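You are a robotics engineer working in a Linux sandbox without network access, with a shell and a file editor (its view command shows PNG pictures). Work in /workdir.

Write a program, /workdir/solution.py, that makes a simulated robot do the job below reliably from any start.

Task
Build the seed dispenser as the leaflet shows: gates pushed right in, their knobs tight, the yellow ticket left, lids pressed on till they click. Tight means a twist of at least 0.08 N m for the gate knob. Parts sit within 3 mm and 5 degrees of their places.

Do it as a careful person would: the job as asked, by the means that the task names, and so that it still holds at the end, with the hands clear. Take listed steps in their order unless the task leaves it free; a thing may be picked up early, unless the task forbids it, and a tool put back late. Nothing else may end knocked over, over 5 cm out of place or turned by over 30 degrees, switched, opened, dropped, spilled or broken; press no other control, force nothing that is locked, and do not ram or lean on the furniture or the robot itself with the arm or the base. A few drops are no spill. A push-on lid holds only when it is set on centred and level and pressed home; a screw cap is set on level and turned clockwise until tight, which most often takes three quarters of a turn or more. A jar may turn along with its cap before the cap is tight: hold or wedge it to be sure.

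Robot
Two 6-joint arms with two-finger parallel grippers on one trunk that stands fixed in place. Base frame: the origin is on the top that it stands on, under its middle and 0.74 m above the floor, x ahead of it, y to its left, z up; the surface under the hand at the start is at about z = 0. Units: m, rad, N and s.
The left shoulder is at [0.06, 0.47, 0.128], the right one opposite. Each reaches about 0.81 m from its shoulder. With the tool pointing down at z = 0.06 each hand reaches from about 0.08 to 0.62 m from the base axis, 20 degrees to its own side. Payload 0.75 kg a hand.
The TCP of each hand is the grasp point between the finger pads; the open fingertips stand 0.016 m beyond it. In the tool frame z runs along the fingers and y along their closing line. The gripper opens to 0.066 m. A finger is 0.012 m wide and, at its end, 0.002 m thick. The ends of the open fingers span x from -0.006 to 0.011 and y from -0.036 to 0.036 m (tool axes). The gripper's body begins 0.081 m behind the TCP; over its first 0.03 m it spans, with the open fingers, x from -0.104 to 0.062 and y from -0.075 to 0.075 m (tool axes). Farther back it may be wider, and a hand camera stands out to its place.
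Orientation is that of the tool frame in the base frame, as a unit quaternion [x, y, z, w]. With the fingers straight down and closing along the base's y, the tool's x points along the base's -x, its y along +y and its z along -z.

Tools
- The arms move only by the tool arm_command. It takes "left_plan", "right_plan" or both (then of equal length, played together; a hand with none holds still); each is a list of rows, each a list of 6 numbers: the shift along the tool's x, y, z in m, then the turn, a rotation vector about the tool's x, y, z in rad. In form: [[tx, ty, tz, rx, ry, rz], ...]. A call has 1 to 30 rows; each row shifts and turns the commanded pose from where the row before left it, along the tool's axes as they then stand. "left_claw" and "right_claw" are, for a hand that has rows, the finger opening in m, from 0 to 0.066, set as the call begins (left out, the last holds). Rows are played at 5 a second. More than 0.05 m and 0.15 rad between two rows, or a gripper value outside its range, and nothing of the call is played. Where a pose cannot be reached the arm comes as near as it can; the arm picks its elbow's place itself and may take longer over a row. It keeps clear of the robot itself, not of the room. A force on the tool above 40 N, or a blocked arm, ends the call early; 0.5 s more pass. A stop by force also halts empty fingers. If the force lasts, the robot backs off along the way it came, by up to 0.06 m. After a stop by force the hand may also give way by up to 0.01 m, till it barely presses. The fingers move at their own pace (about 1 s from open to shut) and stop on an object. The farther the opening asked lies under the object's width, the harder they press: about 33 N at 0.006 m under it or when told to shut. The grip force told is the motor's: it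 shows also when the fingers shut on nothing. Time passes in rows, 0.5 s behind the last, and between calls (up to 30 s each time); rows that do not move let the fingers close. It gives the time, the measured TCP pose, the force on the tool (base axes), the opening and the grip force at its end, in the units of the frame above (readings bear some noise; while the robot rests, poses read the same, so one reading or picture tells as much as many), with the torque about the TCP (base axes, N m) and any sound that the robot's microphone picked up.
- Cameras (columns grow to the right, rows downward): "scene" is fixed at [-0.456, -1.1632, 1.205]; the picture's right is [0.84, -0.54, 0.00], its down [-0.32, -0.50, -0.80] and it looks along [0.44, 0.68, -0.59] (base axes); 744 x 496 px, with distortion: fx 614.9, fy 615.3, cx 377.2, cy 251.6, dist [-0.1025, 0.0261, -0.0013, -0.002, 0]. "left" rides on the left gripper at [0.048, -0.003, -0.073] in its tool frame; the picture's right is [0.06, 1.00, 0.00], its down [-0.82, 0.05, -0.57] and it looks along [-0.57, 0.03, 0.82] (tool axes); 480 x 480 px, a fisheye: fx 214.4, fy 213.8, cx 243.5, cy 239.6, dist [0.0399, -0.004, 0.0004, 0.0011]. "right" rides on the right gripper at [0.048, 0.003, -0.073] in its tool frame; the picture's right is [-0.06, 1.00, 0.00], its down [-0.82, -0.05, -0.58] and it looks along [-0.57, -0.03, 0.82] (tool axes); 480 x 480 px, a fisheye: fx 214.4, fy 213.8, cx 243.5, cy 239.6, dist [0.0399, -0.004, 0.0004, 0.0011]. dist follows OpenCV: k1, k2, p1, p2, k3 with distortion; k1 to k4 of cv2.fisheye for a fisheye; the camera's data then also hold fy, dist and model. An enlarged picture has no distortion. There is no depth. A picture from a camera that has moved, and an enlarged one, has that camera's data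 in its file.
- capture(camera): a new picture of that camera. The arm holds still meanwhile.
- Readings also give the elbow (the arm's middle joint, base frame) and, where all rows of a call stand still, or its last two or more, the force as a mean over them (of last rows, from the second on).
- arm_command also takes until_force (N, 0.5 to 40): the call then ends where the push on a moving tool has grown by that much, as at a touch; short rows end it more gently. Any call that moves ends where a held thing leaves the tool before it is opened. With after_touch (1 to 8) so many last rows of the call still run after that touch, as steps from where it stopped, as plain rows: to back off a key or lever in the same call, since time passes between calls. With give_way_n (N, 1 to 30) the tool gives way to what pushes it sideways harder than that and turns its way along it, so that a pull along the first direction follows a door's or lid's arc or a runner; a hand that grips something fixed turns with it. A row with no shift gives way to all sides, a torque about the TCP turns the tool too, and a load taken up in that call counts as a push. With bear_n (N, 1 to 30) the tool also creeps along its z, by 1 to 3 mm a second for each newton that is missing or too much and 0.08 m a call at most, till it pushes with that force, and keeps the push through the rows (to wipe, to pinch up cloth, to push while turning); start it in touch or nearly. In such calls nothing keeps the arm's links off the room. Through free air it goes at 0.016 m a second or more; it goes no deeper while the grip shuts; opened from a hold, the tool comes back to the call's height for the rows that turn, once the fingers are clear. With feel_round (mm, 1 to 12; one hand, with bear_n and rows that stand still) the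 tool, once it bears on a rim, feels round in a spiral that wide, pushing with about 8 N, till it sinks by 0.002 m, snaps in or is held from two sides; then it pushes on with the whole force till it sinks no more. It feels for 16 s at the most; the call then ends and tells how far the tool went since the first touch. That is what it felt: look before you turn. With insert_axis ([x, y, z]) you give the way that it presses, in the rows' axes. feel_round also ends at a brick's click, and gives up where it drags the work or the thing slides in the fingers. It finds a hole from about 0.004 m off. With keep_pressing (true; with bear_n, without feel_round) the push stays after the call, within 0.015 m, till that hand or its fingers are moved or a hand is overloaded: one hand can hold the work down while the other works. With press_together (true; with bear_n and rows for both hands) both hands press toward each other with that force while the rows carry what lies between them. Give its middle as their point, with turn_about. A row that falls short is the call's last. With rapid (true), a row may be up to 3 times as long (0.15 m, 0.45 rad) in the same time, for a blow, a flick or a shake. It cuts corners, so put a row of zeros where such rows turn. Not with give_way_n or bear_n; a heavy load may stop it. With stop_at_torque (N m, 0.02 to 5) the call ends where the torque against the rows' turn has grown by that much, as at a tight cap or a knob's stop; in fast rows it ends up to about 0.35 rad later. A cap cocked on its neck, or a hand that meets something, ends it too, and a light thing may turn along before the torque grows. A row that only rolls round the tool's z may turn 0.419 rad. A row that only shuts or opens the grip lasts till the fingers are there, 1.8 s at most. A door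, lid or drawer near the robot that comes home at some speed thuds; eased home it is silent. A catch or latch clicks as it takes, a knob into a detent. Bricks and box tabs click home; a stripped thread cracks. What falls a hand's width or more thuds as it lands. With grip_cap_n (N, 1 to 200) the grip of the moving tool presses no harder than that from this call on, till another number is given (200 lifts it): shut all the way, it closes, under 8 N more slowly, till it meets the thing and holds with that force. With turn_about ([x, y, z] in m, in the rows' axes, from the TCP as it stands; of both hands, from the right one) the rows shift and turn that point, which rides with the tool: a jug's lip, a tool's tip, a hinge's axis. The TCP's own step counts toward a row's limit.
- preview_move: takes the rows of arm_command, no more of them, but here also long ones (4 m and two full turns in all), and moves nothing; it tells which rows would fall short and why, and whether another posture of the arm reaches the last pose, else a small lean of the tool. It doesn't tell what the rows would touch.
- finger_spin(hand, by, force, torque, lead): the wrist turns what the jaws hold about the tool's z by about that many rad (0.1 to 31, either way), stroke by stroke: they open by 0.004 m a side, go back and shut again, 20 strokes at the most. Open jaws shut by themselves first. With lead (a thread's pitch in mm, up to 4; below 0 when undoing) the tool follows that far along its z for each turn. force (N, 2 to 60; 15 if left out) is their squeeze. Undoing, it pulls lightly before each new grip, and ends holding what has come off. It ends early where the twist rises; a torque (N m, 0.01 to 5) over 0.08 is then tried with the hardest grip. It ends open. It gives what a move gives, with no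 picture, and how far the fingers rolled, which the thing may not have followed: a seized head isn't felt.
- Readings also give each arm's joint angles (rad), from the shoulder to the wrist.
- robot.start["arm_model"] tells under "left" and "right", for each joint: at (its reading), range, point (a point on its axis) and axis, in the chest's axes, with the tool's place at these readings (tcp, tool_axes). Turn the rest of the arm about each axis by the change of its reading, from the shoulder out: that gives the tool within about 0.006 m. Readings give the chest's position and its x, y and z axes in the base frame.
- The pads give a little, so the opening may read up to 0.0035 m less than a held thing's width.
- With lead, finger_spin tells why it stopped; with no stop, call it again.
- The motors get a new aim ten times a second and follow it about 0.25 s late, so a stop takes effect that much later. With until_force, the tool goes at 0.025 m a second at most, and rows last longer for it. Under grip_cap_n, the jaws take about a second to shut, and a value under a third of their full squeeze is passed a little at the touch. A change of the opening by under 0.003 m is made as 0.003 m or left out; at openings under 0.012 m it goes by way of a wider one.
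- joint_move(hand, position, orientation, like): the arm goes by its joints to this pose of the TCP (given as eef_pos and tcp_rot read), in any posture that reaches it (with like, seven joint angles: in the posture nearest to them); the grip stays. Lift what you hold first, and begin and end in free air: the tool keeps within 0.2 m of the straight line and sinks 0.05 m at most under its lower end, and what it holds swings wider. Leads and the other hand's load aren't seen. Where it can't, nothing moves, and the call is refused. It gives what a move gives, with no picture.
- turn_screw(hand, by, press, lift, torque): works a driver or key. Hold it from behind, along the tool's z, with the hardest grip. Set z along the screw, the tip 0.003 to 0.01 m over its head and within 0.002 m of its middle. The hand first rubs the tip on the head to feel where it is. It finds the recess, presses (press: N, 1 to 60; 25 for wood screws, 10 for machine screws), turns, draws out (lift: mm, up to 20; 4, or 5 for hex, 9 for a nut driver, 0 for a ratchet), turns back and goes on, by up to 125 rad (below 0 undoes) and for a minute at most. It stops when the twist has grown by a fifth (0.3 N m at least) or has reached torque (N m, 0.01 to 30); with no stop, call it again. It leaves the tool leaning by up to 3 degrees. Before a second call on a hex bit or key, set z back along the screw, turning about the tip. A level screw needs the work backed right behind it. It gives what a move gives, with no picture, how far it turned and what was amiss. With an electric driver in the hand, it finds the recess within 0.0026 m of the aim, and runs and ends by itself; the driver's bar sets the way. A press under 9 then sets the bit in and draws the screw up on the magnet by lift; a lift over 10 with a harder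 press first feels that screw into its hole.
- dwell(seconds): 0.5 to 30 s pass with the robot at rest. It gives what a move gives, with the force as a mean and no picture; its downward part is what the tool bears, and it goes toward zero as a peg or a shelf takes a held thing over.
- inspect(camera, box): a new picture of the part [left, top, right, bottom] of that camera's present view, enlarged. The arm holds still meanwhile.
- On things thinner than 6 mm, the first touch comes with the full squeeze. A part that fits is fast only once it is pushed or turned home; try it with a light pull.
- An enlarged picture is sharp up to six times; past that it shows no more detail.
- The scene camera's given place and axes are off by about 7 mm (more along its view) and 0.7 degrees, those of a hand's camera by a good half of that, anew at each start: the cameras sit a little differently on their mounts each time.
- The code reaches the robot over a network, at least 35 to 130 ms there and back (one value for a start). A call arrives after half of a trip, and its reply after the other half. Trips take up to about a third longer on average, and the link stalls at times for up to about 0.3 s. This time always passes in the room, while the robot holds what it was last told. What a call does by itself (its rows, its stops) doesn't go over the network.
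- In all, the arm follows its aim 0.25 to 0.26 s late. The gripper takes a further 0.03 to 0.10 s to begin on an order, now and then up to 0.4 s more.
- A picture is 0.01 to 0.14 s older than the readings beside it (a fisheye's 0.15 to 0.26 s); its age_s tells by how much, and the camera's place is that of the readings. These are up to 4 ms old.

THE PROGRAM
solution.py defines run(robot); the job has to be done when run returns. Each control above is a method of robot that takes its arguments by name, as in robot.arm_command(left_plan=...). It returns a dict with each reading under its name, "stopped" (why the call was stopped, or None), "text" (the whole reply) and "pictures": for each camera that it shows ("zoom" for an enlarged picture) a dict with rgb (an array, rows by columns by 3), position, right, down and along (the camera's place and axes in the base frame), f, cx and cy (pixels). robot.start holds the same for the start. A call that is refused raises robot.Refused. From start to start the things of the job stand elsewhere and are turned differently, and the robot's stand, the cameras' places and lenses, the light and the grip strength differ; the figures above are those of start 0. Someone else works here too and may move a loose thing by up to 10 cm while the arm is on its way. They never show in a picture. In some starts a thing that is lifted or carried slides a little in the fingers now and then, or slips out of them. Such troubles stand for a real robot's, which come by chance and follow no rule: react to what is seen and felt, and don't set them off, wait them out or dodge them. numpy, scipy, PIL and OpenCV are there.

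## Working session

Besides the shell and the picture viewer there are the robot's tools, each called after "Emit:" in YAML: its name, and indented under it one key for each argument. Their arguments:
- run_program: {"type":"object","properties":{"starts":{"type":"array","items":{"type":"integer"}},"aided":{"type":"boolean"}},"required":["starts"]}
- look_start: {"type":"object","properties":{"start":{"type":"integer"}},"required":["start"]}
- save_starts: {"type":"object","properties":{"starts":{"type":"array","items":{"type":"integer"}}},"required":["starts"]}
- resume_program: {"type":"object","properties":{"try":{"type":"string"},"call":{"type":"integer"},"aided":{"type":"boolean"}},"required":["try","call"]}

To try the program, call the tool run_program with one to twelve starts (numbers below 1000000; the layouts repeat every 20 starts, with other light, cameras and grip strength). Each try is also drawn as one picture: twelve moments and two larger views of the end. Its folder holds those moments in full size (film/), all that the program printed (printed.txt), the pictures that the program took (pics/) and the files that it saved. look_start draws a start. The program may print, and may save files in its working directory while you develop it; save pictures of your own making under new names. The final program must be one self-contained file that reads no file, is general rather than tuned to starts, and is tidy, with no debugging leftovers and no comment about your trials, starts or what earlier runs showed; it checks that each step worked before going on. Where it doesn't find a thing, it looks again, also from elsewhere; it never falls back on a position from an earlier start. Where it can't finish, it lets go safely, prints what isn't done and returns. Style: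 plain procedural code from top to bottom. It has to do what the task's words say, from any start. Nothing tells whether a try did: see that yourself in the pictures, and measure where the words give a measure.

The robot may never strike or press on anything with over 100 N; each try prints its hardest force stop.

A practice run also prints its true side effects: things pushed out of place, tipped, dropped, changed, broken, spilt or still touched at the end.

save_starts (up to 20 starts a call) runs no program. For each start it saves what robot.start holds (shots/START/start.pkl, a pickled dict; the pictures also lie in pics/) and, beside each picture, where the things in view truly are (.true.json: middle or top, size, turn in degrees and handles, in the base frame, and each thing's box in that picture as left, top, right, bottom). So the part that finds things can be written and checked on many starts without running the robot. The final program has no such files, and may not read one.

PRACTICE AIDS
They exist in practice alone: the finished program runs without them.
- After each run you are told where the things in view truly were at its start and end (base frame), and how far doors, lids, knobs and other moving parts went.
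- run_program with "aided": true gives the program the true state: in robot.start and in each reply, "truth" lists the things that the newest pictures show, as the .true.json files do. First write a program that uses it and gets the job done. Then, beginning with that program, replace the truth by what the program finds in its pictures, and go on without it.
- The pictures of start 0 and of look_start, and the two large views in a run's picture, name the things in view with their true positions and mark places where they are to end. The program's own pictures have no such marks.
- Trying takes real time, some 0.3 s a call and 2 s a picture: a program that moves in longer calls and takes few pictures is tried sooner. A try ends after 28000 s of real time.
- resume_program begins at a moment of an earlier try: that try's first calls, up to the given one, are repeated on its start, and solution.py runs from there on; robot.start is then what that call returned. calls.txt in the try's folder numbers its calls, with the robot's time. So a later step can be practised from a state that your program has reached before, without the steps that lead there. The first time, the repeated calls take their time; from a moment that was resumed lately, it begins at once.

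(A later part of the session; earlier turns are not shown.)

```bash
cd /workdir && cat src/f_move.py src/g_look.py
```

```text
# ---------------------------------------------------------------- moving

# How far a joint's command goes before the joint turns back.
FRICTION = np.array([0.08, 0, 0.15, 0.15, 0.15, 0.15]) * DEG
# How far a joint hangs below its command for each N m that it bears, by what it last did.
SAG_LIFTING, SAG_RESTING, SAG_LOWERING = 0.25 * DEG, 0.12 * DEG, 0.05 * DEG
PARKED = {"left": pointing(0.27, 0.42, 0.26), "right": pointing(0.25, -0.36, 0.26)}


def note(reply):
    state.reply = reply
    state.clicked = state.clicked or any(sound in reply["text"] for sound in ("click", "snap"))
    for hand in HANDS:
        state.q[hand] = read_joints(reply, hand)
    refresh()
    return reply


def joints_to(hand, T):
    """The joint readings at which the tool is truly at T, or None if it is out of reach."""
    wanted = T
    for attempt in range(3):
        q = joints_for(hand, wanted)
        if q is None:
            return None
        wanted = wanted @ inv(true_tool(hand, q)) @ T
    return joints_for(hand, wanted)


def reach_for(hand, T):
    q = joints_to(hand, T)
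    if q is None:
        raise Trouble("the %s arm can't reach where it has to" % hand)
    return q


def span(hand, a, b):
    """How far the tool's far ends move between two sets of joint angles."""
    d = untwist(inv(tool_at(hand, a)) @ tool_at(hand, b))
    return max(np.linalg.norm(d[:3]), 0.25 * np.linalg.norm(d[3:]), 0.25 * np.abs(b - a).max())


def subdivide(hand, path, step):
    points = [path[0]]
    for end in path[1:]:
        start = points[-1]
        middle = (start + end) / 2
        count = int(np.ceil((span(hand, start, middle) + span(hand, middle, end)) / step - 1e-6))
        points += [start + (end - start) * (k + 1) / count for k in range(count)]
    return points


def lose_aim(hand):
    """After a stop, or a move that the robot made by itself, its command is known only roughly."""
    state.aim[hand] = state.q[hand]
    state.unsure.add(hand)


def regain_aim(hand):
    if hand in state.unsure:
        state.unsure.remove(hand)
        T, state.aim[hand] = tool_at(hand, state.q[hand]), state.q[hand]
        note(state.robot.joint_move(hand=hand, position=T[:3, 3].tolist(),
                                    orientation=Rotation.from_matrix(T[:3, :3]).as_quat().tolist()))


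def send(hand, path, step=0.025, rest=0, claw=None):
    """Commands the arm along joint angles, at most step a row, and then rests for some rows."""
    poses = [tool_at(hand, q) for q in subdivide(hand, [state.aim[hand]] + list(path), step)]
    rows = [untwist(inv(a) @ b).tolist() for a, b in zip(poses, poses[1:])] + [[0.0] * 6] * max(rest, 2 - len(poses))
    for first in range(0, len(rows), 30):
        order = {hand + "_plan": rows[first:first + 30]}
        if claw is not None:
            order[hand + "_claw"] = float(np.clip(claw, 0, 0.066))
        if note(state.robot.arm_command(**order))["stopped"]:
            lose_aim(hand)
            raise Trouble("the %s arm was stopped: %s" % (hand, state.reply["stopped"]))
    state.aim[hand] = path[-1]


def set_claw(hand, opening):
    send(hand, [state.aim[hand]], rest=2, claw=opening)
    for attempt in range(4):
        before = opening_of(hand)
        send(hand, [state.aim[hand]])
        if abs(opening_of(hand) - before) < 0.0004:
            break


def shoulder_slack(hand, way):
    """How far the shoulder's command has to go before the joint follows it down (way 1) or up (way -1)."""
    sag, load = (state.q[hand] - state.aim[hand])[1], weight_on_joints(hand, state.q[hand])[1]
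    return way * max(0, way * (sag - load * (SAG_LOWERING if way > 0 else 0.95 * SAG_LIFTING)))


def slack(hand, change):
    """What a change of the joints needs on top to get over their friction."""
    way = np.sign(change) * (np.abs(change) > np.array([0.02, 0.1, 0.02, 0.02, 0.02, 0.02]) * DEG)
    extra = np.where(way != state.way[hand], way * FRICTION, 0)
    state.way[hand] = np.where(way != 0, way, state.way[hand])
    extra[1] = shoulder_slack(hand, way[1])
    return extra


def nudge(hand, T, point=(0, 0, 0)):
    """Moves the command by as much as a point of the tool is off its place at the true pose T.
    The shoulder turns back only with a jerk, so the other joints make small moves of that kind for it."""
    here = where(hand)
    skewed = untwist(inv(here) @ T)[3:]
    U = here @ twist(np.r_[0, 0, 0, 0.7 * skewed * max(0, 1 - 0.25 * DEG / (np.linalg.norm(skewed) + 1e-9))])
    U[:3, 3] += carry(T, point) - carry(U, point)
    change = reach_for(hand, U) - reach_for(hand, here)
    if abs(change[1]) < 0.4 * DEG and abs(shoulder_slack(hand, np.sign(change[1]))) > 0.7 * DEG:
        J = jacobian(hand, state.q[hand])
        J = np.vstack([J[:3] - skew(here[:3, :3] @ point) @ J[3:], 0.06 * J[3:]])
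        change = np.linalg.lstsq(J * [1, 0, 1, 1, 1, 1], J @ change, rcond=None)[0]
    send(hand, [state.aim[hand] + change + slack(hand, change)], 0.01)


def steer(hand, T, point=(0, 0, 0), within=1.0, tries=5):
    """Brings a point of the tool to within so many mm of its place at the pose T."""
    for attempt in range(tries):
        if np.abs(carry(T, point) - carry(where(hand), point)).max() < within * MM:
            break
        nudge(hand, T, point)


def glide(hand, T, step=0.012, rest=0):
    """A straight move to the true pose T."""
    start = where(hand)
    change = untwist(inv(start) @ T)
    count = max(1, int(np.ceil(max(np.linalg.norm(change[:3]), 0.25 * np.linalg.norm(change[3:])) / step)))
    path = [reach_for(hand, start @ twist(change * k / count)) for k in range(count + 1)]
    offset = state.aim[hand] - path[0] + slack(hand, path[-1] - path[0])
    send(hand, [q + offset for q in path[1:]], 0.03, rest)


def relax(hand):
    """Takes the push off the arm, so that it doesn't spring when the fingers open."""
    sag = SAG_RESTING * weight_on_joints(hand, state.q[hand]) * [0, 1, 1, 0, 0, 0]
    send(hand, [state.q[hand] + state.droop[hand] - sag], 0.006)


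def raised(T, height):
    return pose(0, 0, height) @ T


def backed(T, distance):
    return T @ pose(0, 0, -distance)


# ---------------------------------------------------------------- keeping clear

def as_obstacles(bodies):
    """Bodies with the bounds that make a quick first test."""
    return {"bodies": [(model, inv(T)) for model, T in bodies],
            "low": np.array([carry(T, corners_of(model)).min(0) for model, T in bodies]),
            "high": np.array([carry(T, corners_of(model)).max(0) for model, T in bodies])}


def obstacles_for(hand, but=(), other_arm=True, extra=()):
    """All that a hand must not meet."""
    bodies = thing_bodies(list(but) + held_in(hand)) + state.furniture + state.keep_out + list(extra)
    return as_obstacles(bodies + (arm_bodies(other_hand(hand)) if other_arm else []))


def some_points(model):
    return model["points"][::max(1, len(model["points"]) // 200)]


def gap_to(model, points, enough):
    points = points[((points > model["low"] - enough) & (points < model["high"] + enough)).all(1)]
    return (model["planes"][:, :, :3] @ points.T + model["planes"][:, :, 3:]).max(1).min() if len(points) else enough


def clearance(bodies, obstacles, enough=0.02, floor=True):
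    """The least gap between some bodies and the obstacles or the table, told up to enough."""
    least = enough
    for model, T in bodies:
        points = carry(T, some_points(model))
        least = min(least, points[:, 2].min() if floor else least)
        near = (obstacles["low"] < points.max(0) + enough).all(1) & (obstacles["high"] > points.min(0) - enough).all(1)
        for k in np.flatnonzero(near):
            other, back = obstacles["bodies"][k]
            least = min(least, gap_to(other, carry(back, points), enough),
                        gap_to(model, carry(inv(back @ T), some_points(other)), enough))
    return least


def arm_clearance(hand, q, obstacles, opening=None):
    T = true_tool(hand, q)
    bodies = hand_bodies(T, opening_of(hand) if opening is None else opening) + link_bodies(hand, q)
    return clearance(bodies + [(MODELS[kind_of(name)], T @ state.value[name]) for name in held_in(hand)], obstacles, 0.03)


def lifted(q, angle):
    """The same posture with the upper arm drawn back, which raises the hand and brings it in."""
    return (q + np.array([0, -1, 0.25, 0, 0.5, 0]) * angle).clip(LOWEST, HIGHEST)


def straightened(path, free):
    """A path without its needless corners, and without its start."""
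    if len(path) < 2:
        return []
    farthest = next((k for k in range(len(path) - 1, 1, -1) if free(path[0], path[k])), 1)
    return [path[farthest]] + straightened(path[farthest:], free)


def wander(start, goal, free):
    """A way between two postures, found by growing a random tree from each, or None."""
    dice, trees = np.random.default_rng(0), ([[start]], [[goal]])
    for count in range(500):
        grown, other = trees[count % 2], trees[1 - count % 2]
        target = lifted(dice.normal((start + goal) / 2, 0.5), 0.3).clip(LOWEST + [0, 0, 0.2, 0, 2.2, 0], HIGHEST)
        way = min(grown, key=lambda w: np.linalg.norm(w[-1] - target))
        q = way[-1] + (target - way[-1]) * min(1, dice.uniform(0.1, 0.5) / np.linalg.norm(target - way[-1]))
        if free(way[-1], q):
            grown.append(way + [q])
            back = min(other, key=lambda w: np.linalg.norm(w[-1] - q))
            if free(q, back[-1]):
                whole = (grown[-1] + back[::-1])[::-1 if count % 2 else 1]
                return straightened(whole, free)
    return None


def find_path(hand, goal):
    """Joint angles by which the arm gets to the goal in free air, or None."""
    start, obstacles = state.q[hand], obstacles_for(hand)
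    ends = [(true_tool(hand, q)[:3, 3], arm_clearance(hand, q, obstacles)) for q in (start, goal)]

    def free(a, b):
        for q in subdivide(hand, [a, b], 0.015)[1:]:
            at = true_tool(hand, q)[:3, 3]
            needed = min([0.024] + [0.7 * gap + 0.12 * np.linalg.norm(at - end) - 0.001 for end, gap in ends])
            if arm_clearance(hand, q, obstacles) < needed:
                return False
        return True

    def ways_out(q):
        ways = []
        for back, up in ((0, 0), (0.06, 0), (0.13, 0), (0, 0.07), (0, 0.14)):
            first = joints_for(hand, raised(backed(tool_at(hand, q), back), up)) if back or up else q
            if first is not None and free(q, first):
                for angle in (0, 0.1, 0.2, 0.35, 0.5, 0.7, 0.9):
                    if not free(first, lifted(first, angle)):
                        break
                    ways.append((3 * (back + up) + angle, [first, lifted(first, angle)]))
        return ways

    if free(start, goal):
        return [goal]
    pairs = [(a + b, out, home) for (a, out), (b, home) in product(ways_out(start), ways_out(goal))]
    for _, out, home in sorted(pairs, key=lambda pair: pair[0])[:150]:
        if free(out[-1], home[-1]):
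            return out + home[::-1] + [goal]
    return wander(start, goal, free)


def travel(hand, T, claw=None, rest=2):
    """Takes the tool through free air to the true pose T."""
    regain_aim(hand)
    goal = reach_for(hand, T)
    path = find_path(hand, goal)
    if path is None and not state.parked[other_hand(hand)]:
        park(other_hand(hand))
        path = find_path(hand, goal)
    if path is None:
        raise Trouble("the %s arm has no free way" % hand)
    state.parked[hand] = False
    path = subdivide(hand, [state.q[hand]] + path, 0.028)
    last = path[max(0, len(path) - 2)]
    path = path[:-1] + [last + (goal - last) * share for share in (0.6, 0.9, 1)]
    send(hand, [q - np.where(q < before, SAG_LIFTING, SAG_LOWERING) * weight_on_joints(hand, q) * [0, 1, 1, 0, 0, 0]
                for before, q in zip(path, path[1:])], 0.035, rest, claw)
    state.way[hand] = np.sign(goal - last)
    state.droop[hand] = (goal - state.q[hand]) * [0, 0, 0, 1, 1, 1]
    if rest and span(hand, goal, state.q[hand]) > 0.03:
        raise Trouble("the %s arm is held up" % hand)


def park(hand):
    if not state.parked[hand]:
        state.parked[hand] = True
        travel(hand, PARKED[hand], rest=0)
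        state.parked[hand] = True


# ---------------------------------------------------------------- looking

GOOD_MATCH = 0.35
SLIPPING = spread((4, 0.2, 4), (1, 6, 1))


def convinces(found):
    """Whether enough of a model's edges were found; of a large model a smaller share will do."""
    return found["count"] >= 20 and found["match"] > min(GOOD_MATCH, 0.22 + 3 / np.sqrt(found["count"]))


def fisheye_pixels(hand, rays):
    lens = state.lens[hand]
    K = np.array([[lens["f"], 0, lens["cx"]], [0, lens["fy"], lens["cy"]], [0, 0, 1]])
    return cv2.fisheye.distortPoints(np.array([rays], float), K, np.array(lens["dist"], float))[0]


def photograph(hand, points, margin=0.06):
    """An enlarged picture that shows these points."""
    let_drift()
    X = carry(inv(where(hand + " camera")), points)
    rays = (X[:, :2] / X[:, 2:].clip(0.02)).clip(-1.9, 1.9)
    middle = (rays.min(0) + rays.max(0)) / 2
    half = np.maximum((rays.max(0) - rays.min(0)) / 2 + margin, 0.12)
    a, b, c, d = fisheye_pixels(hand, middle + half * [(-1, -1), (1, -1), (-1, 1), (1, 1)])
    window = np.clip([max(a[0], c[0]), max(a[1], b[1]), min(b[0], d[0]), min(c[1], d[1])], [0, 0, 20, 20], [460, 460, 480, 480])
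    window[2:] = np.maximum(window[2:], window[:2] + 20)
    view = prepare(state.robot.inspect(camera=hand, box=[int(round(v)) for v in window])["pictures"]["zoom"])
    view["hand"] = hand
    return view


def outline_of(names):
    return np.vstack([carry(where(name), corners_of(MODELS[kind_of(name)])) for name in names])


def in_the_way(eye, model, T, bodies):
    """Those of the bodies that may hide some of a model from the eye."""
    target = carry(T, middle_of(model)) - eye
    distance = np.linalg.norm(target)
    kept = []
    for other, U in bodies:
        centre = carry(U, middle_of(other)) - eye
        along = np.clip(centre @ target / distance ** 2, 0, 1)
        if np.linalg.norm(centre - along * target) < radius_of(other) + along * radius_of(model):
            kept.append((other, U))
    return kept


def blockers_for(view, model, T, but):
    hand = view["hand"]
    bodies = thing_bodies(but) + state.furniture + arm_bodies(hand)[:2] + arm_bodies(other_hand(hand))
    return in_the_way(where(hand + " camera")[:3, 3], model, T, bodies)


def body_of(names):
    """One model of several things, in the frame of the first."""
    if len(names) == 1:
        return MODELS[kind_of(names[0])]
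    back = inv(where(names[0]))
    return merge([(MODELS[kind_of(name)], back @ where(name)) for name in names])


def placed(view):
    return dict(view, eye=where(view["hand"] + " camera"))


def fit_in(view, model, T, cov, blockers, start=None):
    """A fit to one picture, with what the picture alone tells. With a start, it looks no farther than that."""
    if start is None:
        found = fit([placed(view)], model, T, cov, blockers)
    else:
        found = polish([placed(view)], model, start, T, np.linalg.cholesky(cov), blockers)
    information = np.linalg.inv(found["cov"]) - np.linalg.inv(cov)
    return dict(found, information=information, slope=np.linalg.solve(cov, untwist(inv(T) @ found["pose"])))


def accept(view, name, found, floor, centre):
    """Updates the beliefs by a fit, which is trusted to no better than the covariance floor about a point of the model."""
    change = untwist(inv(where(name)) @ found["pose"])
    about = adjoint(pose(*centre))
    soften = np.linalg.inv(np.eye(6) + found["information"] @ (about @ floor @ about.T + np.diag(0.05 * change) ** 2))
    absorb(relative(name, view["hand"] + " camera")[0], soften @ found["information"],
           soften @ (found["information"] @ change + found["slope"]))


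def overlaps(model, T, but):
    """Whether a model at T would stand where a known thing stands."""
    standing = [name for name in state.things if name not in but and state.parent[name] is None]
    points = carry(T, (middle_of(model) + some_points(model) * 3) / 4)
    for other, U in state.furniture + [(MODELS[kind_of(name)], where(name)) for name in standing]:
        local = carry(inv(U), points)
        if ((local > other["low"] - [0, 0, 0.1]) & (local < other["high"] + [0, 0, 0.1])).all(1).mean() > 0.1:
            return True
    return False


def without_known(view, but):
    """The same picture, in which the edges of the known things no longer count."""
    mask = np.ones(view["tone"].shape[:2], np.float32)
    for name in state.things:
        if name not in but:
            model, T = MODELS[kind_of(name)], where(name)
            for u, v in gather([placed(view)], model, T, blockers_for(view, model, T, list(but) + [name]))[0]["uv"]:
                cv2.circle(mask, (round(u), round(v)), 3, 0.2, -1)
    return dict(view, unexplained=mask)


def shown_share(eye, model, T, bodies):
    """How much of a model's side that faces the eye is left in sight by the bodies."""
    points = carry(T, some_points(model))
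    clear = ~hidden(some_points(model), carry(inv(T), eye), model["opaque"])
    count = clear.sum()
    for other, U in in_the_way(eye, model, T, bodies):
        clear &= ~hidden(carry(inv(U), points), carry(inv(U), eye), other["opaque"])
    return clear.sum() / max(1, count)


def rated_fit(view, model, T, cov, but):
    """A fit whose merit also falls where little of the model is in the picture."""
    found = fit_in(view, model, T, cov, blockers_for(view, model, T, but))
    facing = (~hidden(model["points"], carry(inv(T), placed(view)["eye"][:3, 3]), model["opaque"])).sum()
    return dict(found, merit=found["match"] * min(1, found["count"] / max(1, 0.6 * facing)))


def guesses(view, model, around, reach, turns, cov, but, most=6):
    """Fits of a model that is shifted along the table and turned on it from a pose, the best first.
    Unless the known things' edges are masked, places where these stand are left out."""
    likely = sweep(placed(view), model, around, reach, turns, step=min(0.004, max(0.002, radius_of(model) / 14)))
    free = (T for T in likely if "unexplained" in view or not overlaps(model, T, but))
    return sorted((rated_fit(view, model, T, cov, but) for T in islice(free, most)), key=lambda found: -found["merit"])


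def sense(view, names, floor=spread(0.2, 0.2)):
    """Fits things, taken as one body, near where they are believed to be. Tells whether they are there."""
    model, T = body_of(names), where(names[0])
    cov = 1.5 * relative(names[0], view["hand"] + " camera")[1] + spread(0.3, 0.2)
    doubt = np.sqrt(np.trace(T[:2, :3] @ cov[:3, :3] @ T[:2, :3].T))
    if doubt > 0.012 and state.parent[names[0]] is None:
        limit = in_own_axes(T, spread((4, 4, 1000), (90, 90, 3)), middle_of(model))
        narrowed = np.linalg.inv(np.linalg.inv(cov) + np.linalg.inv(limit))
        found = (guesses(view, model, T, min(0.08, 2.5 * doubt), 8, narrowed, names) + [{"count": 0}])[0]
    else:
        found = fit_in(view, model, T, cov, blockers_for(view, model, T, names))
    if convinces(found):
        accept(view, names[0], found, floor, middle_of(model))
    return convinces(found)


def about_pinch(name, cov):
    """A covariance about the pinch point, in the tool's axes, told in the axes of the held part."""
    A = adjoint(inv(PINCH @ state.value[name]))
    return A @ cov @ A.T


def leeway_of(name):
    """How far a part may have shifted unnoticed: a covariance, and poses into which it may have swung."""
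    if state.parent[name] not in HANDS:
        return spread((0.1, 0.1, 4), 0.1) if kind_of(name) == "pane" else spread(3.5, 3), []
    pinch = where(state.parent[name]) @ inv(PINCH)
    return about_pinch(name, SLIPPING), [pinch @ pose(pitch=angle) @ inv(pinch) @ where(name) for angle in (-45, -30, -15, 15, 30, 45)]


def sense_together(views, name):
    """Fits a part to the pictures of both hands at once, which leaves less room for a false fit. If it suits
    them clearly better somewhere within its leeway, it has shifted. Tells whether it was seen."""
    def doubt(view):
        return 1.5 * relative(name, view["hand"] + " camera")[1] + spread(0.3, 0.2)

    def best_near(T, cov):
        T = fit([placed(view) for view in views], model, T, cov, blockers)["pose"]
        fits = [fit_in(view, model, T, spread(0.6, 0.4), blockers, T) for view in views]
        return {"pose": T, "match": sum(f["match"] * f["count"] for f in fits) / max(20, sum(f["count"] for f in fits))}

    model, cov, seen = MODELS[kind_of(name)], min(map(doubt, views), key=np.trace), False
    blockers = [body for view in views for body in blockers_for(view, model, where(name), [name])]
    leeway, swings = leeway_of(name)
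    best, shifted = best_near(where(name), cov), best_near(where(name), cov + leeway)
    if max(best["match"], shifted["match"]) < GOOD_MATCH + 0.05:
        shifted = max([shifted] + [best_near(T, cov + leeway) for T in swings], key=lambda found: found["match"])
    if shifted["match"] > max(GOOD_MATCH, 1.1 * best["match"] + 0.02):
        believe(name, state.parent[name], inv(where(state.parent[name])) @ shifted["pose"], cov + leeway / 9)
        best = shifted
    for view in views if best["match"] > 0.8 * GOOD_MATCH else ():
        found = fit_in(view, model, where(name), doubt(view), blockers, best["pose"])
        if convinces(found):
            accept(view, name, found, spread(0.2, 0.25), middle_of(model))
            seen = True
    return seen


def calibrate_fingers(hand):
    """Finds where the camera truly sits on the hand, by the fingers that it sees."""
    for opening in (0.066, 0.03):
        set_claw(hand, opening)
        model, name = finger_creases(opening_of(hand)), hand + " fingers"
        view = photograph(hand, carry(where(name), model["points"]))
        for attempt in range(2):
            cov = relative(name, hand + " camera")[1] + spread(0.3, 0.2)
            found = fit_in(view, model, where(name), cov, ())
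            if found["match"] > GOOD_MATCH:
                accept(view, name, found, spread(0.15, 0.15), (0, 0, 0))
    set_claw(hand, 0.066)


def viewpoints(hand, target, distance, tilt):
    """Reachable tool poses from which the hand's camera looks at a point past the fingers, the handiest first."""
    obstacles, found = obstacles_for(hand), []
    ahead = np.degrees(np.arctan2(*(target - SHOULDER[hand])[1::-1]))
    for lean in (0, 15, 30, 45, 60, 75):
        for aside in (0, -25, 25, -50, 50, -75, 75):
            T = pointing(*target, ahead + aside, lean) @ pose(-0.045, 0, 0.073 - distance)
            q = joints_to(hand, T)
            if q is not None and q[2] > 0.6 and arm_clearance(hand, q, obstacles) > 0.025:
                found.append((abs(lean - tilt) + 0.3 * abs(aside), T))
    return [T for _, T in sorted(found, key=lambda f: f[0])]
```

```bash
cd /workdir && cat src/h_find.py src/i_plan.py
```

```text
# ---------------------------------------------------------------- finding the parts

# Where the search for each kind begins, counted from the foot (x, y, yaw), and how far it is likely turned from that.
SEARCH = {"pan": (-0.02, 0.2, 95, 45), "bracket": (-0.22, 0.16, 0, 45), "grid": (0.18, 0.15, 0, 45),
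          "block": (0.06, 0.32, 0, 45), "gate": (-0.18, 0, 0, 45), "spout": (-0.05, -0.22, 0, 40),
          "hopper": (0.06, -0.22, 0, 35), "rack": (0.02, -0.36, 0, 40), "lid": (-0.2, -0.15, 0, 45),
          "knob": (-0.2, -0.25, 0, 15)}
# The share of its edges that a part has to show to count as found. Plain shapes fit false places more easily.
LIKENESS = {"foot": 0.44, "block": 0.5, "panel": 0.5, "pan": 0.55, "grid": 0.38, "bracket": 0.41, "spout": 0.44, "gate": 0.5,
            "knob": 0.46, "hopper": 0.38, "rack": 0.35, "pane": 0.5, "ticket": 0.55, "lid": 0.52}
ON_TABLE, ANYHOW, FALLEN = spread((30, 30, 0.2), (0.1, 0.1, 15)), spread(20, 15), spread((4, 4, 6), (6, 6, 4))


def level(T):
    return pose(T[0, 3], T[1, 3], 0, yaw_of(T))


def with_contents(name):
    return [other for other in state.things if other == name] + \
           [other for other in state.things if other != name and carried_by(other, name)]


def anchor(view, but=(), most=3):
    """Corrects the arm's errors by the known things that fill most of a picture."""
    back, shown = inv(where(view["hand"] + " camera")), []
    for name in state.things:
        if state.parent[name] is None and name not in but:
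            model = MODELS[kind_of(name)]
            X = carry(back @ where(name), model["points"])
            uv = project(view, X)
            inside = (X[:, 2] > 0.02) & (uv > 0).all(1) & (uv < 480).all(1)
            if inside.mean() > 0.6:
                shown.append((inside.mean() * radius_of(model), name))
    for _, name in sorted(shown, reverse=True)[:most]:
        sense(view, with_contents(name), spread(0.4, 0.3))


def nearer_hand(point):
    return "left" if point[1] > 0.02 else "right"


def look_over(centre, reach, height, attempt=0, hand=None, farthest=0.36):
    """A picture of a square of the table."""
    hand = hand or nearer_hand(centre)
    target = np.array([centre[0], centre[1], 0.3 * height])
    poses = viewpoints(hand, target, min(farthest, 2.2 * reach + 0.7 * height), 10 + 25 * (attempt % 2))
    if not poses:
        park(other_hand(hand))
        poses = viewpoints(hand, target, 0.3, 30)
    if not poses:
        return None
    travel(hand, poses[min(2 * attempt, len(poses) - 1)], claw=None if held_in(hand) else 0.066)
    return photograph(hand, np.array(slab(centre[0], centre[1], 2 * reach, 2 * reach, 0, 0.3 * height)), 0.0)


def enter(name, T):
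    """Adds a thing that stands on the table, and what it holds, to the known things."""
    believe(name, None, level(T), ON_TABLE)
    state.things.append(name)
    for inner, U in CONTENTS.get(name, ()):
        believe(inner, name, U, spread((0.5, 0.5, 0.3), (1.2, 1.2, 0.5)))
        state.things.append(inner)


def search(names, around, turns, attempt=0):
    """Looks for things of one kind near a pose, and tells which of them it didn't find."""
    kind, names, reach = kind_of(names[0]), list(names), 0.12
    model = merge([(MODELS[kind], np.eye(4))] + [(MODELS[kind_of(inner)], U) for inner, U in CONTENTS.get(kind, ())])
    view = look_over(around[:3, 3], reach + 0.5 * radius_of(MODELS[kind]), model["high"][2], attempt)
    if view is None:
        return names
    anchor(view)
    believe("probe", None, around, spread(0.01, 0.01))
    doubt = np.sqrt(np.diag(relative("probe", view["hand"] + " camera")[1]))
    cov = spread((3, 3, 0.7 + doubt[2] / MM), (0.3 + doubt[3] / DEG, 0.3 + doubt[4] / DEG, 3))
    for found in guesses(view, model, around, reach, turns, cov, ()):
        if not names or found["match"] < LIKENESS[kind] - 0.1 or overlaps(model, found["pose"], ()):
            continue
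        close = photograph(view["hand"], carry(found["pose"], corners_of(model)))
        again = fit_in(close, model, found["pose"], cov, blockers_for(close, model, found["pose"], ()))
        if again["match"] > LIKENESS[kind] and again["count"] > 40:
            name = names.pop(0)
            enter(name, again["pose"])
            accept(close, name, again, spread(0.4, 0.3), middle_of(model))
    return names


def outward_from(around):
    """A pose, twice, and then poses all over the table, the nearest first."""
    shifts = sorted(product(np.arange(-4, 5) * 0.13, np.arange(-7, 8) * 0.13), key=np.linalg.norm)
    poses = [pose(*shift) @ around for shift in shifts[1:]]
    return [around, around] + [T for T in poses if 0.02 < T[0, 3] < 0.72 and abs(T[1, 3] - 0.08) < 0.55]


def find(names, around, turns):
    """Searches outward from a pose until these things of one kind are found."""
    for attempt, T in enumerate(outward_from(around)):
        if names:
            names = search(names, T, turns if attempt == 0 else min(90, 2 * turns), attempt if attempt < 2 else 0)
    if names:
        raise Trouble("can't find the " + kind_of(names[0]))


def may_lie(name, T):
    """Whether a thing at T would rest on the table or on something else."""
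    model = MODELS[kind_of(name)]
    lowest = carry(T, model["points"])[:, 2].min()
    others = as_obstacles(thing_bodies(with_contents(name)) + state.furniture)
    return lowest > -0.01 and min(lowest, clearance([(model, T)], others, floor=False)) < 0.008


def stray_fits(name, around, reach, attempt):
    """Takes a picture near a pose and fits a thing to it in each way that it may lie, also on other things."""
    kind, group = kind_of(name), with_contents(name)
    model, hand = body_of(group), nearer_hand(around[:3, 3])
    hand = other_hand(hand) if held_in(hand) and abs(around[1, 3]) < 0.2 else hand
    park(other_hand(hand))
    view = look_over(around[:3, 3], reach + 0.8 * radius_of(model), 2 * radius_of(model), attempt, hand, 0.27)
    if view is None:
        return hand, []
    anchor(view, group, 6)
    view = without_known(view, group)
    fits = []
    for rest, height in product(resting_poses(kind), (0, 0.02)):
        T = raised(around, height) @ rest
        fits += guesses(view, model, T, reach, 180 if kind in TOPPLED else 90, in_own_axes(T, FALLEN, middle_of(model)), group, 3)
    kept = []
    for found in sorted(fits, key=lambda found: -found["merit"]):
        if found["count"] > 40 and found["merit"] > 0.6 * LIKENESS[kind] and may_lie(name, found["pose"]) \
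                and all(np.abs(found["pose"] - other["pose"])[:3].dot([0.03, 0.03, 0.03, 1]).max() > 0.005 for other in kept):
            kept.append(found)
    return hand, kept


def confirm(name, hand, fits):
    """Tries some fits of a thing on a picture from another side, and takes the best if it suits both."""
    group = with_contents(name)
    model, T, first = body_of(group), fits[0]["pose"], where(hand + " camera")[:3, 3]
    target = carry(T, middle_of(model))

    def worth(tool):
        eye = carry(tool, state.value[hand + " camera"][:3, 3])
        return shown_share(eye, model, T, thing_bodies(group) + state.furniture) + min(0.4, 3 * np.linalg.norm(eye - first))

    travel(hand, max(viewpoints(hand, target, 0.1 + 2 * radius_of(model), 35) + [where(hand)], key=worth))
    view = photograph(hand, carry(T, corners_of(model)), 0.3)
    anchor(view, group, 6)
    view = without_known(view, group)
    pairs = [(found, rated_fit(view, model, found["pose"], spread(3, 3), group)) for found in fits]
    found, again = max(pairs, key=lambda pair: pair[0]["merit"] + pair[1]["merit"])
    if found["merit"] + again["merit"] < 2 * LIKENESS[kind_of(name)] - 0.14 or not convinces(again):
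        return False
    T = again["pose"]
    flat = T[2, 2] > np.cos(4 * DEG) and abs(T[2, 3]) < 0.004
    believe(name, None, level(T) if flat else found["pose"], ON_TABLE if flat else spread(4, 4))
    accept(view, name, again, spread(0.5, 0.5), middle_of(model))
    return True


def find_again(name):
    """Searches outward for a thing that has fallen or been moved, and makes sure of it from close by."""
    middle, before, tried = middle_of(body_of(with_contents(name))), where(name), []
    for attempt, around in enumerate(outward_from(level(before @ pose(*middle)))):
        for guess in stray_fits(name, around, 0.12, attempt if attempt < 2 else 0)[1][:6]:
            at = carry(guess["pose"], middle)
            if all(np.linalg.norm(at - other) > 0.03 for other in tried):
                tried.append(at)
                believe(name, None, guess["pose"], ANYHOW)
                hand, fits = stray_fits(name, pose(*at[:2], 0, yaw_of(around)), 0.025, attempt % 2)
                if fits and fits[0]["merit"] > LIKENESS[kind_of(name)] - 0.12 and confirm(name, hand, fits[:10]):
                    return
        tried = tried if attempt else []
    believe(name, None, before, ANYHOW)
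    raise Trouble("can't find the " + kind_of(name))


def find_leaflet():
    """The leaflet's stand behind the parts, which the arms have to keep clear of."""
    around = pose(*where("foot")[:2, 3]) @ pose(0.16, -0.2)
    for T in viewpoints("right", carry(around, (0.06, 0, 0.1)), 0.4, 50)[:12:3]:
        travel("right", T)
        view = photograph("right", carry(around, corners_of(LEAFLET_STAND)))
        for found in guesses(view, LEAFLET_STAND, around, 0.1, 20, spread((4, 4, 3), (0.5, 1, 2)), ())[:1]:
            if convinces(found):
                return state.furniture.append((LEAFLET_STAND, found["pose"]))
    raise Trouble("can't find the leaflet")


def sort_tickets():
    """Tells the tickets apart by their colour: the yellow one goes to the left."""
    def yellowness(name):
        face = np.array([(0, y, z) for y in range(-16, 17, 4) for z in (30, 35, 40)]) * MM
        pixels = project(view, carry(inv(where(view["hand"] + " camera")) @ where(name), face))
        columns, rows = np.rint(pixels).astype(int).clip(0, 479).T
        return np.median(view["tone"][rows, columns] @ [1, 0, -1])

    view = look_over(where("rack")[:3, 3], 0.08, 0.06, 1)
    if view is None or not sense(view, with_contents("rack")):
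        raise Trouble("the tickets don't show", "rack")
    state.tickets = dict(zip((-1, 1), sorted(("ticket 1", "ticket 2"), key=yellowness)))


def survey():
    """Calibrates both hands and finds every part."""
    state.keep_out = [(build_model([box(100, 750, -380, 380, 0, 125), box(270, 750, 380, 620, 0, 125),
                                   box(600, 900, -400, 200, 0, 260)], spacing=500), np.eye(4))]
    for hand in HANDS:
        park(hand)
        calibrate_fingers(hand)
    if "foot" not in state.things:
        find(["foot"], pose(0.4, 0.12), 15)
    for kind, (x, y, yaw, turns) in SEARCH.items():
        if kind == "spout" and len(state.furniture) < 2:
            park("left")
            view = look_over(where("foot")[:3, 3] - [0.05, 0, 0], 0.17, 0.03, hand="right")
            if view is not None:
                anchor(view)
            find_leaflet()
        names = [kind + " 1", kind + " 2"] if kind in ("gate", "spout", "hopper", "lid", "knob") else [kind]
        find([name for name in names if name not in state.things], pose(*where("foot")[:2, 3]) @ pose(x, y, 0, yaw), turns)
    state.keep_out = []
    sort_tickets()


# ---------------------------------------------------------------- the leaflet, and how to hold each part

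# The steps in their order: the kind of part and its side (1 left, -1 right, 0 middle).
LEAFLET = [("panel", -1), ("panel", 1), ("pan", 0), ("grid", 0), ("bracket", 0)] + \
          [(kind, side) for kind in ("spout", "gate", "knob", "hopper", "pane", "ticket", "lid") for side in (-1, 1)]

# For each kind: what takes it, its place in that (mm), how deep it goes in (mm) and how hard it is pressed home (N).
SEATS = {"panel": ("foot", (0, 84, 12), 24, 9), "pan": ("foot", (0, 0, 12), 5, 2), "grid": ("pan", (0, 0, 4), 14, 2),
         "bracket": ("foot", (0, 0, 99), 25, 10), "spout": ("bracket", (0, 45, -6), 36, 7),
         "gate": ("spout", (-27, 0, 39.8), 60, 4.5), "knob": ("gate", (-36, 0, 17.8), 9.2, 3),
         "hopper": ("spout", (0, 0, 49), 15, 8), "pane": ("hopper", (-22, 0, 43.5), 71.5, 0),
         "ticket": ("hopper", (-42.6, 0, 92), 12, 2), "lid": ("hopper", (0, 0, 108.5), 6.5, 25)}

APPROACHES = {"pan": 135, "grid": 135, "lid": 35}

# The steps by which a tip enters a mouth: how far before it, and how much too high (mm).
# The gate comes in high and is then laid on the shelf in front of its slot.
STRAIGHT_IN = [(6, 0), (4, 0), (2, 0), (0, 0), (-2, 0), (-4, 0)]
ENTRIES = {"gate": [(5, 3), (1, 3), (-3, 3), (-5, 1.5), (-6, 0), (-7, -0.7), (-10, -0.5), (-13, -0.3), (-16, 0)],
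           "knob": [(6, 0), (4, 0), (2, 0), (0, 0), (-1.2, 0), (-3.5, 0)]}

# Where the pads may pinch each kind (x, y, z in mm), the hand's yaw there, the width held and the opening before.
GRIPS = {"panel": [(0, 0, 98, 0, 12, 30)],
         "pan": [(-48.9, 0, 12.5, -90, 2.2, 18), (48.9, 0, 12.5, -90, 2.2, 18)],
         "grid": [(0, 0, 8, 0, 46.4, 58), (-18, 0, 8, 0, 46.4, 58)],
         "bracket": [(0, 0, 23, 0, 52.6, 66)],
         "spout": [(0, 0, 59, 0, 49, 66), (0, 0, 59, -90, 49, 66)],
         "gate": [(-36, 0, 11, 0, 15.7, 30)],
         "knob": [(-4, 0, 11, 0, 25, 42)],
         "hopper": [(0, 0, 103, 0, 58, 66), (36.5, 0, 105, -90, 3, 20), (8, -27.5, 105, 0, 3, 20), (8, 27.5, 105, 0, 3, 20)],
         "pane": [(0, 2, 57, -90, 3, 13)],
         "ticket": [(0, 4, 38, -90, 3, 16)],
         "lid": [(0, 0, 17, 0, 6.9, 24)]}
# More places for the pads, on parts that have toppled: with the fingers closing across the part, and along its height.
SPARE_GRIPS = {"spout": [(0, 0, 42.5, 0, 56, 66), (0, 0, 18, 0, 36, 54), (0, 0, 18, -90, 36, 54)]
               + [(s * x, s * y, 57, yaw, 4, 20) for s in SIDES for x, y, yaw in ((0, 22.5, 0), (22.5, 0, -90))],
               "hopper": [(12, 0, 75, 0, 58, 66), (0, 0, 8, 0, 40, 58), (0, 0, 8, -90, 40, 58), (-42.6, 0, 96, 0, 50, 64)]
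               + [(s * x, s * y, 7, yaw, 3, 18) for s in SIDES for x, y, yaw in ((0, 18.5, 0), (18.5, 0, -90))],
               "knob": [(0, 0, 9.5, 0, 25, 42)]}
LENGTHWISE_GRIPS = {"spout": [(s * x, s * y, 50, 0, 28, 44) for s in SIDES for x, y in ((0, 24.5), (24.5, 0))],
                    "hopper": [(-44.5, 0, 96.2, 0, 15.5, 30)], "knob": [(0, 0, 9.5, 0, 19, 36)]}
# The flat parts are passed from hand to hand, and the giver holds them low on one side.
GIVING_GRIPS = {"pane": [(0, -19, 38, 90, 3, 16)], "ticket": [(0, -16, 22, 90, 3, 16)]}
SAME_WHEN_TURNED = {"panel": 180, "pan": 180, "grid": 180, "pane": 180, "lid": 180, "knob": 30}


def seat_for(kind, side):
    holder, (x, y, z), depth, force = SEATS[kind]
    return SimpleNamespace(kind=kind, side=side, holder=state.mounted.get((holder, side)) or state.mounted[holder, 0],
                           pose=pose(x * MM, side * y * MM, z * MM), depth=depth * MM, force=force,
                           drop=0.0175 if kind == "pane" else 0.0, approach=APPROACHES.get(kind, depth + 20) * MM,
                           steps=np.array(ENTRIES.get(kind, STRAIGHT_IN)) * MM, out=np.array([-1, 0, 0] if kind == "gate" else [0, 0, 1]))


def short_of(seat, distance):
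    """A part's pose when it still has that far to go into its seat."""
    return where(seat.holder) @ pose(*seat.out * distance) @ seat.pose


def tool_for(name, seat, distance):
    return short_of(seat, distance) @ inv(state.value[name])


def offset_from(name, seat):
    """How far a part is from its seat: the distance still to go, the shift aside, and the turn."""
    d = untwist(inv(short_of(seat, 0)) @ where(name))
    return d[:3] @ seat.out, d[:3] - (d[:3] @ seat.out) * seat.out, d[3:]


def has_entered(name, seat, spare=0.0):
    to_go, aside, tilt = offset_from(name, seat)
    return -0.01 < to_go < seat.depth + seat.steps[-2, 0] - 0.0002 + spare \
        and np.linalg.norm(aside) < 0.006 and np.linalg.norm(tilt[:2]) < 5.5 * DEG


def is_fast(name, seat):
    """Whether a part may have caught in its seat, so that it mustn't be pulled at."""
    return has_entered(name, seat) and (seat.kind == "knob" or state.clicked)


def is_near(name, seat):
    to_go, aside, _ = offset_from(name, seat)
    return -0.01 < to_go < seat.approach - 0.005 and np.linalg.norm(aside) < 0.02


def grips_at(places, tilts, flips=(0, 180), roll=0):
    """Ways to hold a part, each with the tool's pose in the part's frame."""
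    return [SimpleNamespace(tool=pose(x * MM, y * MM, (z + (0 if roll else 2.2 * np.sin(2 * abs(tilt) * DEG))) * MM, roll=roll)
                            @ pointing(0, 0, 0, yaw + flip, tilt) @ PINCH,
                            width=width * MM, opening=opening * MM, tilt=tilt, cost=rank / 4 + roll / 60)
            for rank, (x, y, z, yaw, width, opening) in enumerate(places) for flip in flips for tilt in tilts]


@cache
def all_grips(kind):
    """The ways to hold a kind of part from any side, in which only the pads touch it."""
    part, tilts = as_obstacles([(MODELS[kind], np.eye(4))]), range(-180, 180, 10)
    grips = grips_at(GRIPS[kind] + SPARE_GRIPS.get(kind, []), tilts) + grips_at(LENGTHWISE_GRIPS.get(kind, []), tilts, roll=90)
    return [grip for grip in grips
            if all(clearance(hand_bodies(grip.tool, opening), part, 0.002, False) > 0 for opening in (grip.opening, grip.width + 0.002))]


def hold_on(name):
    """The grip in which a part now truly lies."""
    return SimpleNamespace(tool=inv(state.value[name]), opening=state.grip[state.parent[name]].opening, cost=0)


def turns_of(kind):
    return [pose(yaw=yaw) for yaw in range(0, 360, SAME_WHEN_TURNED.get(kind, 360))]


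def awkward(q):
    """How near postures come to a stretched arm, a straight wrist or a joint's end."""
    return 12 * (1.0 - q[..., 2]).clip(0) ** 2 + 6 * (0.7 - q[..., 4]).clip(0) ** 2 + 20 * (q[..., 4] - 1.9).clip(0) ** 2 \
        + 0.1 * q[..., 5] ** 2 + 6 * (np.abs(q[..., 5]) - 2.4).clip(0) ** 2


def strain(hand, poses, opening, obstacles, margin=0.007):
    """How hard it is for the empty hand to work at some tool poses; infinite where it can't."""
    worst = 0.0
    for T in poses:
        q = joints_to(hand, T)
        if q is None:
            return np.inf
        bodies = hand_bodies(T, opening)
        fingers, rest = clearance(bodies[:2], obstacles), clearance(bodies[2:] + link_bodies(hand, q), obstacles)
        if fingers < min(0.001, margin) or rest < margin:
            return np.inf
        worst = max(worst, awkward(q) + 100 * (0.02 - rest) + 300 * max(0, 0.004 - fingers))
    return worst


def strain_at(hand, T, grip, obstacles):
    """The strain of taking or leaving a part that lies at T."""
    tool = T @ grip.tool
    poses = [tool, backed(tool, 0.06), raised(tool, 0.04), backed(tool, 0.025)]
    return leaning(tool) + (strain(hand, poses, grip.opening, obstacles) if leaning(tool) < np.inf else 0)


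def strain_in(seat, tool, opening, obstacles, margin):
    """The strain of putting a part into its seat with the tool at this pose in the part's frame."""
    poses = [short_of(seat, distance) @ tool for distance in (seat.drop, seat.depth, seat.approach)]
    return strain("left", poses + [backed(poses[0], 0.04)], opening, obstacles, margin)


def mounting_grips(kind, seat, but):
    """The grips with which the left hand can put a part into its seat, each with its cost."""
    obstacles = obstacles_for("left", but, other_arm=False)
    grips = grips_at(GRIPS[kind], (0,), (0,)) if kind == "knob" else grips_at(GRIPS[kind], range(0, 51, 10))
    costs = [(grip.cost + (grip.tilt / 32) ** 2 + strain_in(seat, grip.tool, grip.opening, obstacles, 0.002), grip) for grip in grips]
    return [(cost, grip) for cost, grip in costs if cost < np.inf]


def can_mount(name, seat):
    """Whether a part can still go into its seat as it now lies in the left hand."""
    hold = hold_on(name)
    return strain_in(seat, hold.tool, hold.opening, obstacles_for("left", other_arm=False), -0.002) < np.inf


def grip_in_seat(name, seat):
    """The grip with which the left hand can take hold again of a part that it has left at its seat, or None."""
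    obstacles = obstacles_for("left", [name], other_arm=False)
    costs = [(cost + strain("left", [backed(where(name) @ grip.tool, d) for d in (0, 0.06)], grip.opening, obstacles, -0.001), grip)
             for cost, grip in mounting_grips(kind_of(name), seat, [name])]
    return min([(np.inf, None)] + costs, key=lambda c: c[0])[1]


def staging_places(name, obstacles):
    """Poses on the table, between the arms, in which a part might be set down, each with its cost."""
    rests, spots = resting_poses(kind_of(name)), []
    middle = np.array([0.27, 0.03]) if where(name)[1, 3] < 0.2 else np.array([0.3, 0.3])
    for spot in sorted(product(np.arange(0.12, 0.52, 0.02), np.arange(-0.2, 0.5, 0.02)), key=lambda s: np.linalg.norm(s - middle)):
        if len(spots) < 18 and all(np.hypot(*np.subtract(spot, other)) > 0.05 for other in spots):
            if clearance([(MODELS[kind_of(name)], pose(*spot) @ rests[0])], obstacles, floor=False) > 0.015:
                spots.append(spot)
    return [(3 * np.linalg.norm(spot - middle) + (0 if stands(rest) else 3), pose(*spot, 0, yaw) @ rest)
            for spot in spots for rest in rests for yaw in range(0, 360, 30)
            if not (stands(rest) and kind_of(name) in GIVING_GRIPS)]


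def leaning(tools):
    """The cost of working with the tool off the vertical, the more so with its motor underneath."""
    lean = np.degrees(np.arccos(-tools[..., 2, 2].clip(-1, 1)))
    return np.where(lean < 72, (lean / 40) ** 2 + tools[..., 2, 0].clip(0), np.inf)


def shortest_way(cost, finish, stay):
    """The cheapest chain of holds and places, where cost[hold, place] is that of taking or leaving the part there,
    finish that of ending in a hold and stay that of using a place. It starts at place 0, or else in hold 0."""
    onward = finish
    for moves in range(3):
        from_place = (cost + onward[:, None]).min(0)
        onward = np.minimum(finish, (cost + (from_place + stay)).min(1))
    from_place = (cost + onward[:, None]).min(0)
    chain = [((cost[:, 0] + onward).argmin(), 0)] if from_place[0] < np.inf else []
    hold = chain[0][0] if chain else 0
    while onward[hold] < finish[hold]:
        place = (cost[hold] + from_place + stay).argmin()
        chain.append((hold, place))
        hold = (cost[:, place] + onward).argmin()
        chain.append((hold, place))
    return chain, sum(cost[link] for link in chain) + sum(stay[place] for _, place in chain if place) / 2 + finish[hold]


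def plan_moves(name, goals, per_move, ignoring=()):
    """Plans how to get a part into one of the holds that will do (cost, hand, grip), setting it down and taking it
    anew where needed. Tells the first step. Steps are judged by reach alone until they turn up in the best plan."""
    kind, carrier = kind_of(name), state.parent[name]
    obstacles = obstacles_for("left", [name, *ignoring], other_arm=False)
    present = hold_on(name) if carrier in HANDS else None
    holds = [(np.inf, carrier, present)] + goals + [(np.inf, hand, grip) for hand in HANDS for grip in all_grips(kind)]
    stay, places = map(np.array, zip((np.inf, where(name)), *staging_places(name, obstacles)))
    cost = np.full((len(holds), len(places)), np.inf, np.float32)
    for row, (_, hand, grip) in zip(cost, holds):
        for turned in turns_of(kind) if grip else ():
            tools = places @ (turned @ grip.tool)
            row[:] = np.fmin(row, awkward(postures(hand, tools)) + leaning(tools) + grip.cost + 0.8)
    cost[:, 0] = np.inf if present else cost[:, 0]
    finish, chosen = np.array([final for final, _, _ in holds], np.float32), {}
    for attempt in range(2500):
        chain, total = shortest_way(cost, finish, (stay + per_move).astype(np.float32))
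        if total == np.inf:
            break
        if all(link in chosen for link in chain):
            return SimpleNamespace(cost=total, name=name, hand=holds[chain[0][0]][1], grip=holds[chain[0][0]][2],
                                   pose=chosen[chain[0]], last=len(chain) == 1)
        for hold, place in set(chain) - set(chosen):
            _, hand, grip = holds[hold]
            cost[hold, place], chosen[hold, place] = min(
                ((strain_at(hand, places[place] @ turned, grip, obstacles) + grip.cost, places[place] @ turned)
                 for turned in turns_of(kind)), key=lambda option: option[0])
            if place and clearance([(MODELS[kind], places[place])], obstacles, floor=False) < 0.012:
                stay[place] = np.inf
    return SimpleNamespace(cost=np.inf)


@cache
def meeting_places():
    """Poses between the arms in which a part may be held out, and their costs. It is best held upright."""
    turns = np.array(list(product(range(-180, 180, 30), range(-90, 91, 30), range(-90, 91, 15))))
    spots = np.array([pose(*spot) for spot in product((0.27, 0.22), (0.06, 0.0, -0.06), (0.18, 0.24))])
    places = spots[:, None] @ np.array([pose(0, 0, 0, *angles) for angles in turns])
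    return places.reshape(-1, 4, 4), np.tile((np.abs(turns) - 15).clip(0).sum(1) / 25, len(spots))


def best_meeting(name, giver, hold, offers):
    """Where a hand that holds a part should hold it out, and by which of some grips (each with a cost) the other takes it."""
    taker, (places, extra), choices = other_hand(giver), meeting_places(), []
    giving = extra + awkward(postures(giver, places @ hold.tool))
    in_place = as_obstacles(hand_bodies(hold.tool, hold.opening))
    for (cost, grip), turned in product(offers, turns_of(kind_of(name))):
        if clearance(hand_bodies(turned @ grip.tool, grip.opening), in_place, floor=False) > 0.001:
            least = giving + cost + awkward(postures(taker, places @ turned @ grip.tool))
            choices += [(least[k], cost + extra[k], places[k], grip, turned) for k in np.argsort(least)[:20] if least[k] < np.inf]
    best, room = SimpleNamespace(cost=np.inf), thing_bodies([name]) + state.furniture
    for least, cost, T, grip, turned in sorted(choices, key=lambda choice: choice[0]):
        tool = T @ hold.tool
        cost += strain(giver, [tool, backed(tool, 0.05)], hold.opening, as_obstacles(room)) if least < best.cost else np.inf
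        if cost < best.cost:
            obstacles = as_obstacles(room + hand_bodies(tool, hold.opening) + link_bodies(giver, joints_to(giver, tool)))
            cost += strain(taker, [backed(T @ turned @ grip.tool, d) for d in (0, 0.06)], grip.opening, obstacles)
            best = SimpleNamespace(cost=cost, tool=tool, grip=grip, turned=turned) if cost < best.cost else best
    return best


def giving_grips(name, mounting):
    """The grips with which the right hand can pass a flat part on to be mounted, each with its cost."""
    grips = grips_at(GIVING_GRIPS[kind_of(name)], range(30, 101, 10), (0,))
    costs = [(abs(60 - grip.tilt) / 10 + best_meeting(name, "right", grip, mounting).cost, grip) for grip in grips]
    return [(cost, grip) for cost, grip in costs if cost < np.inf]
```

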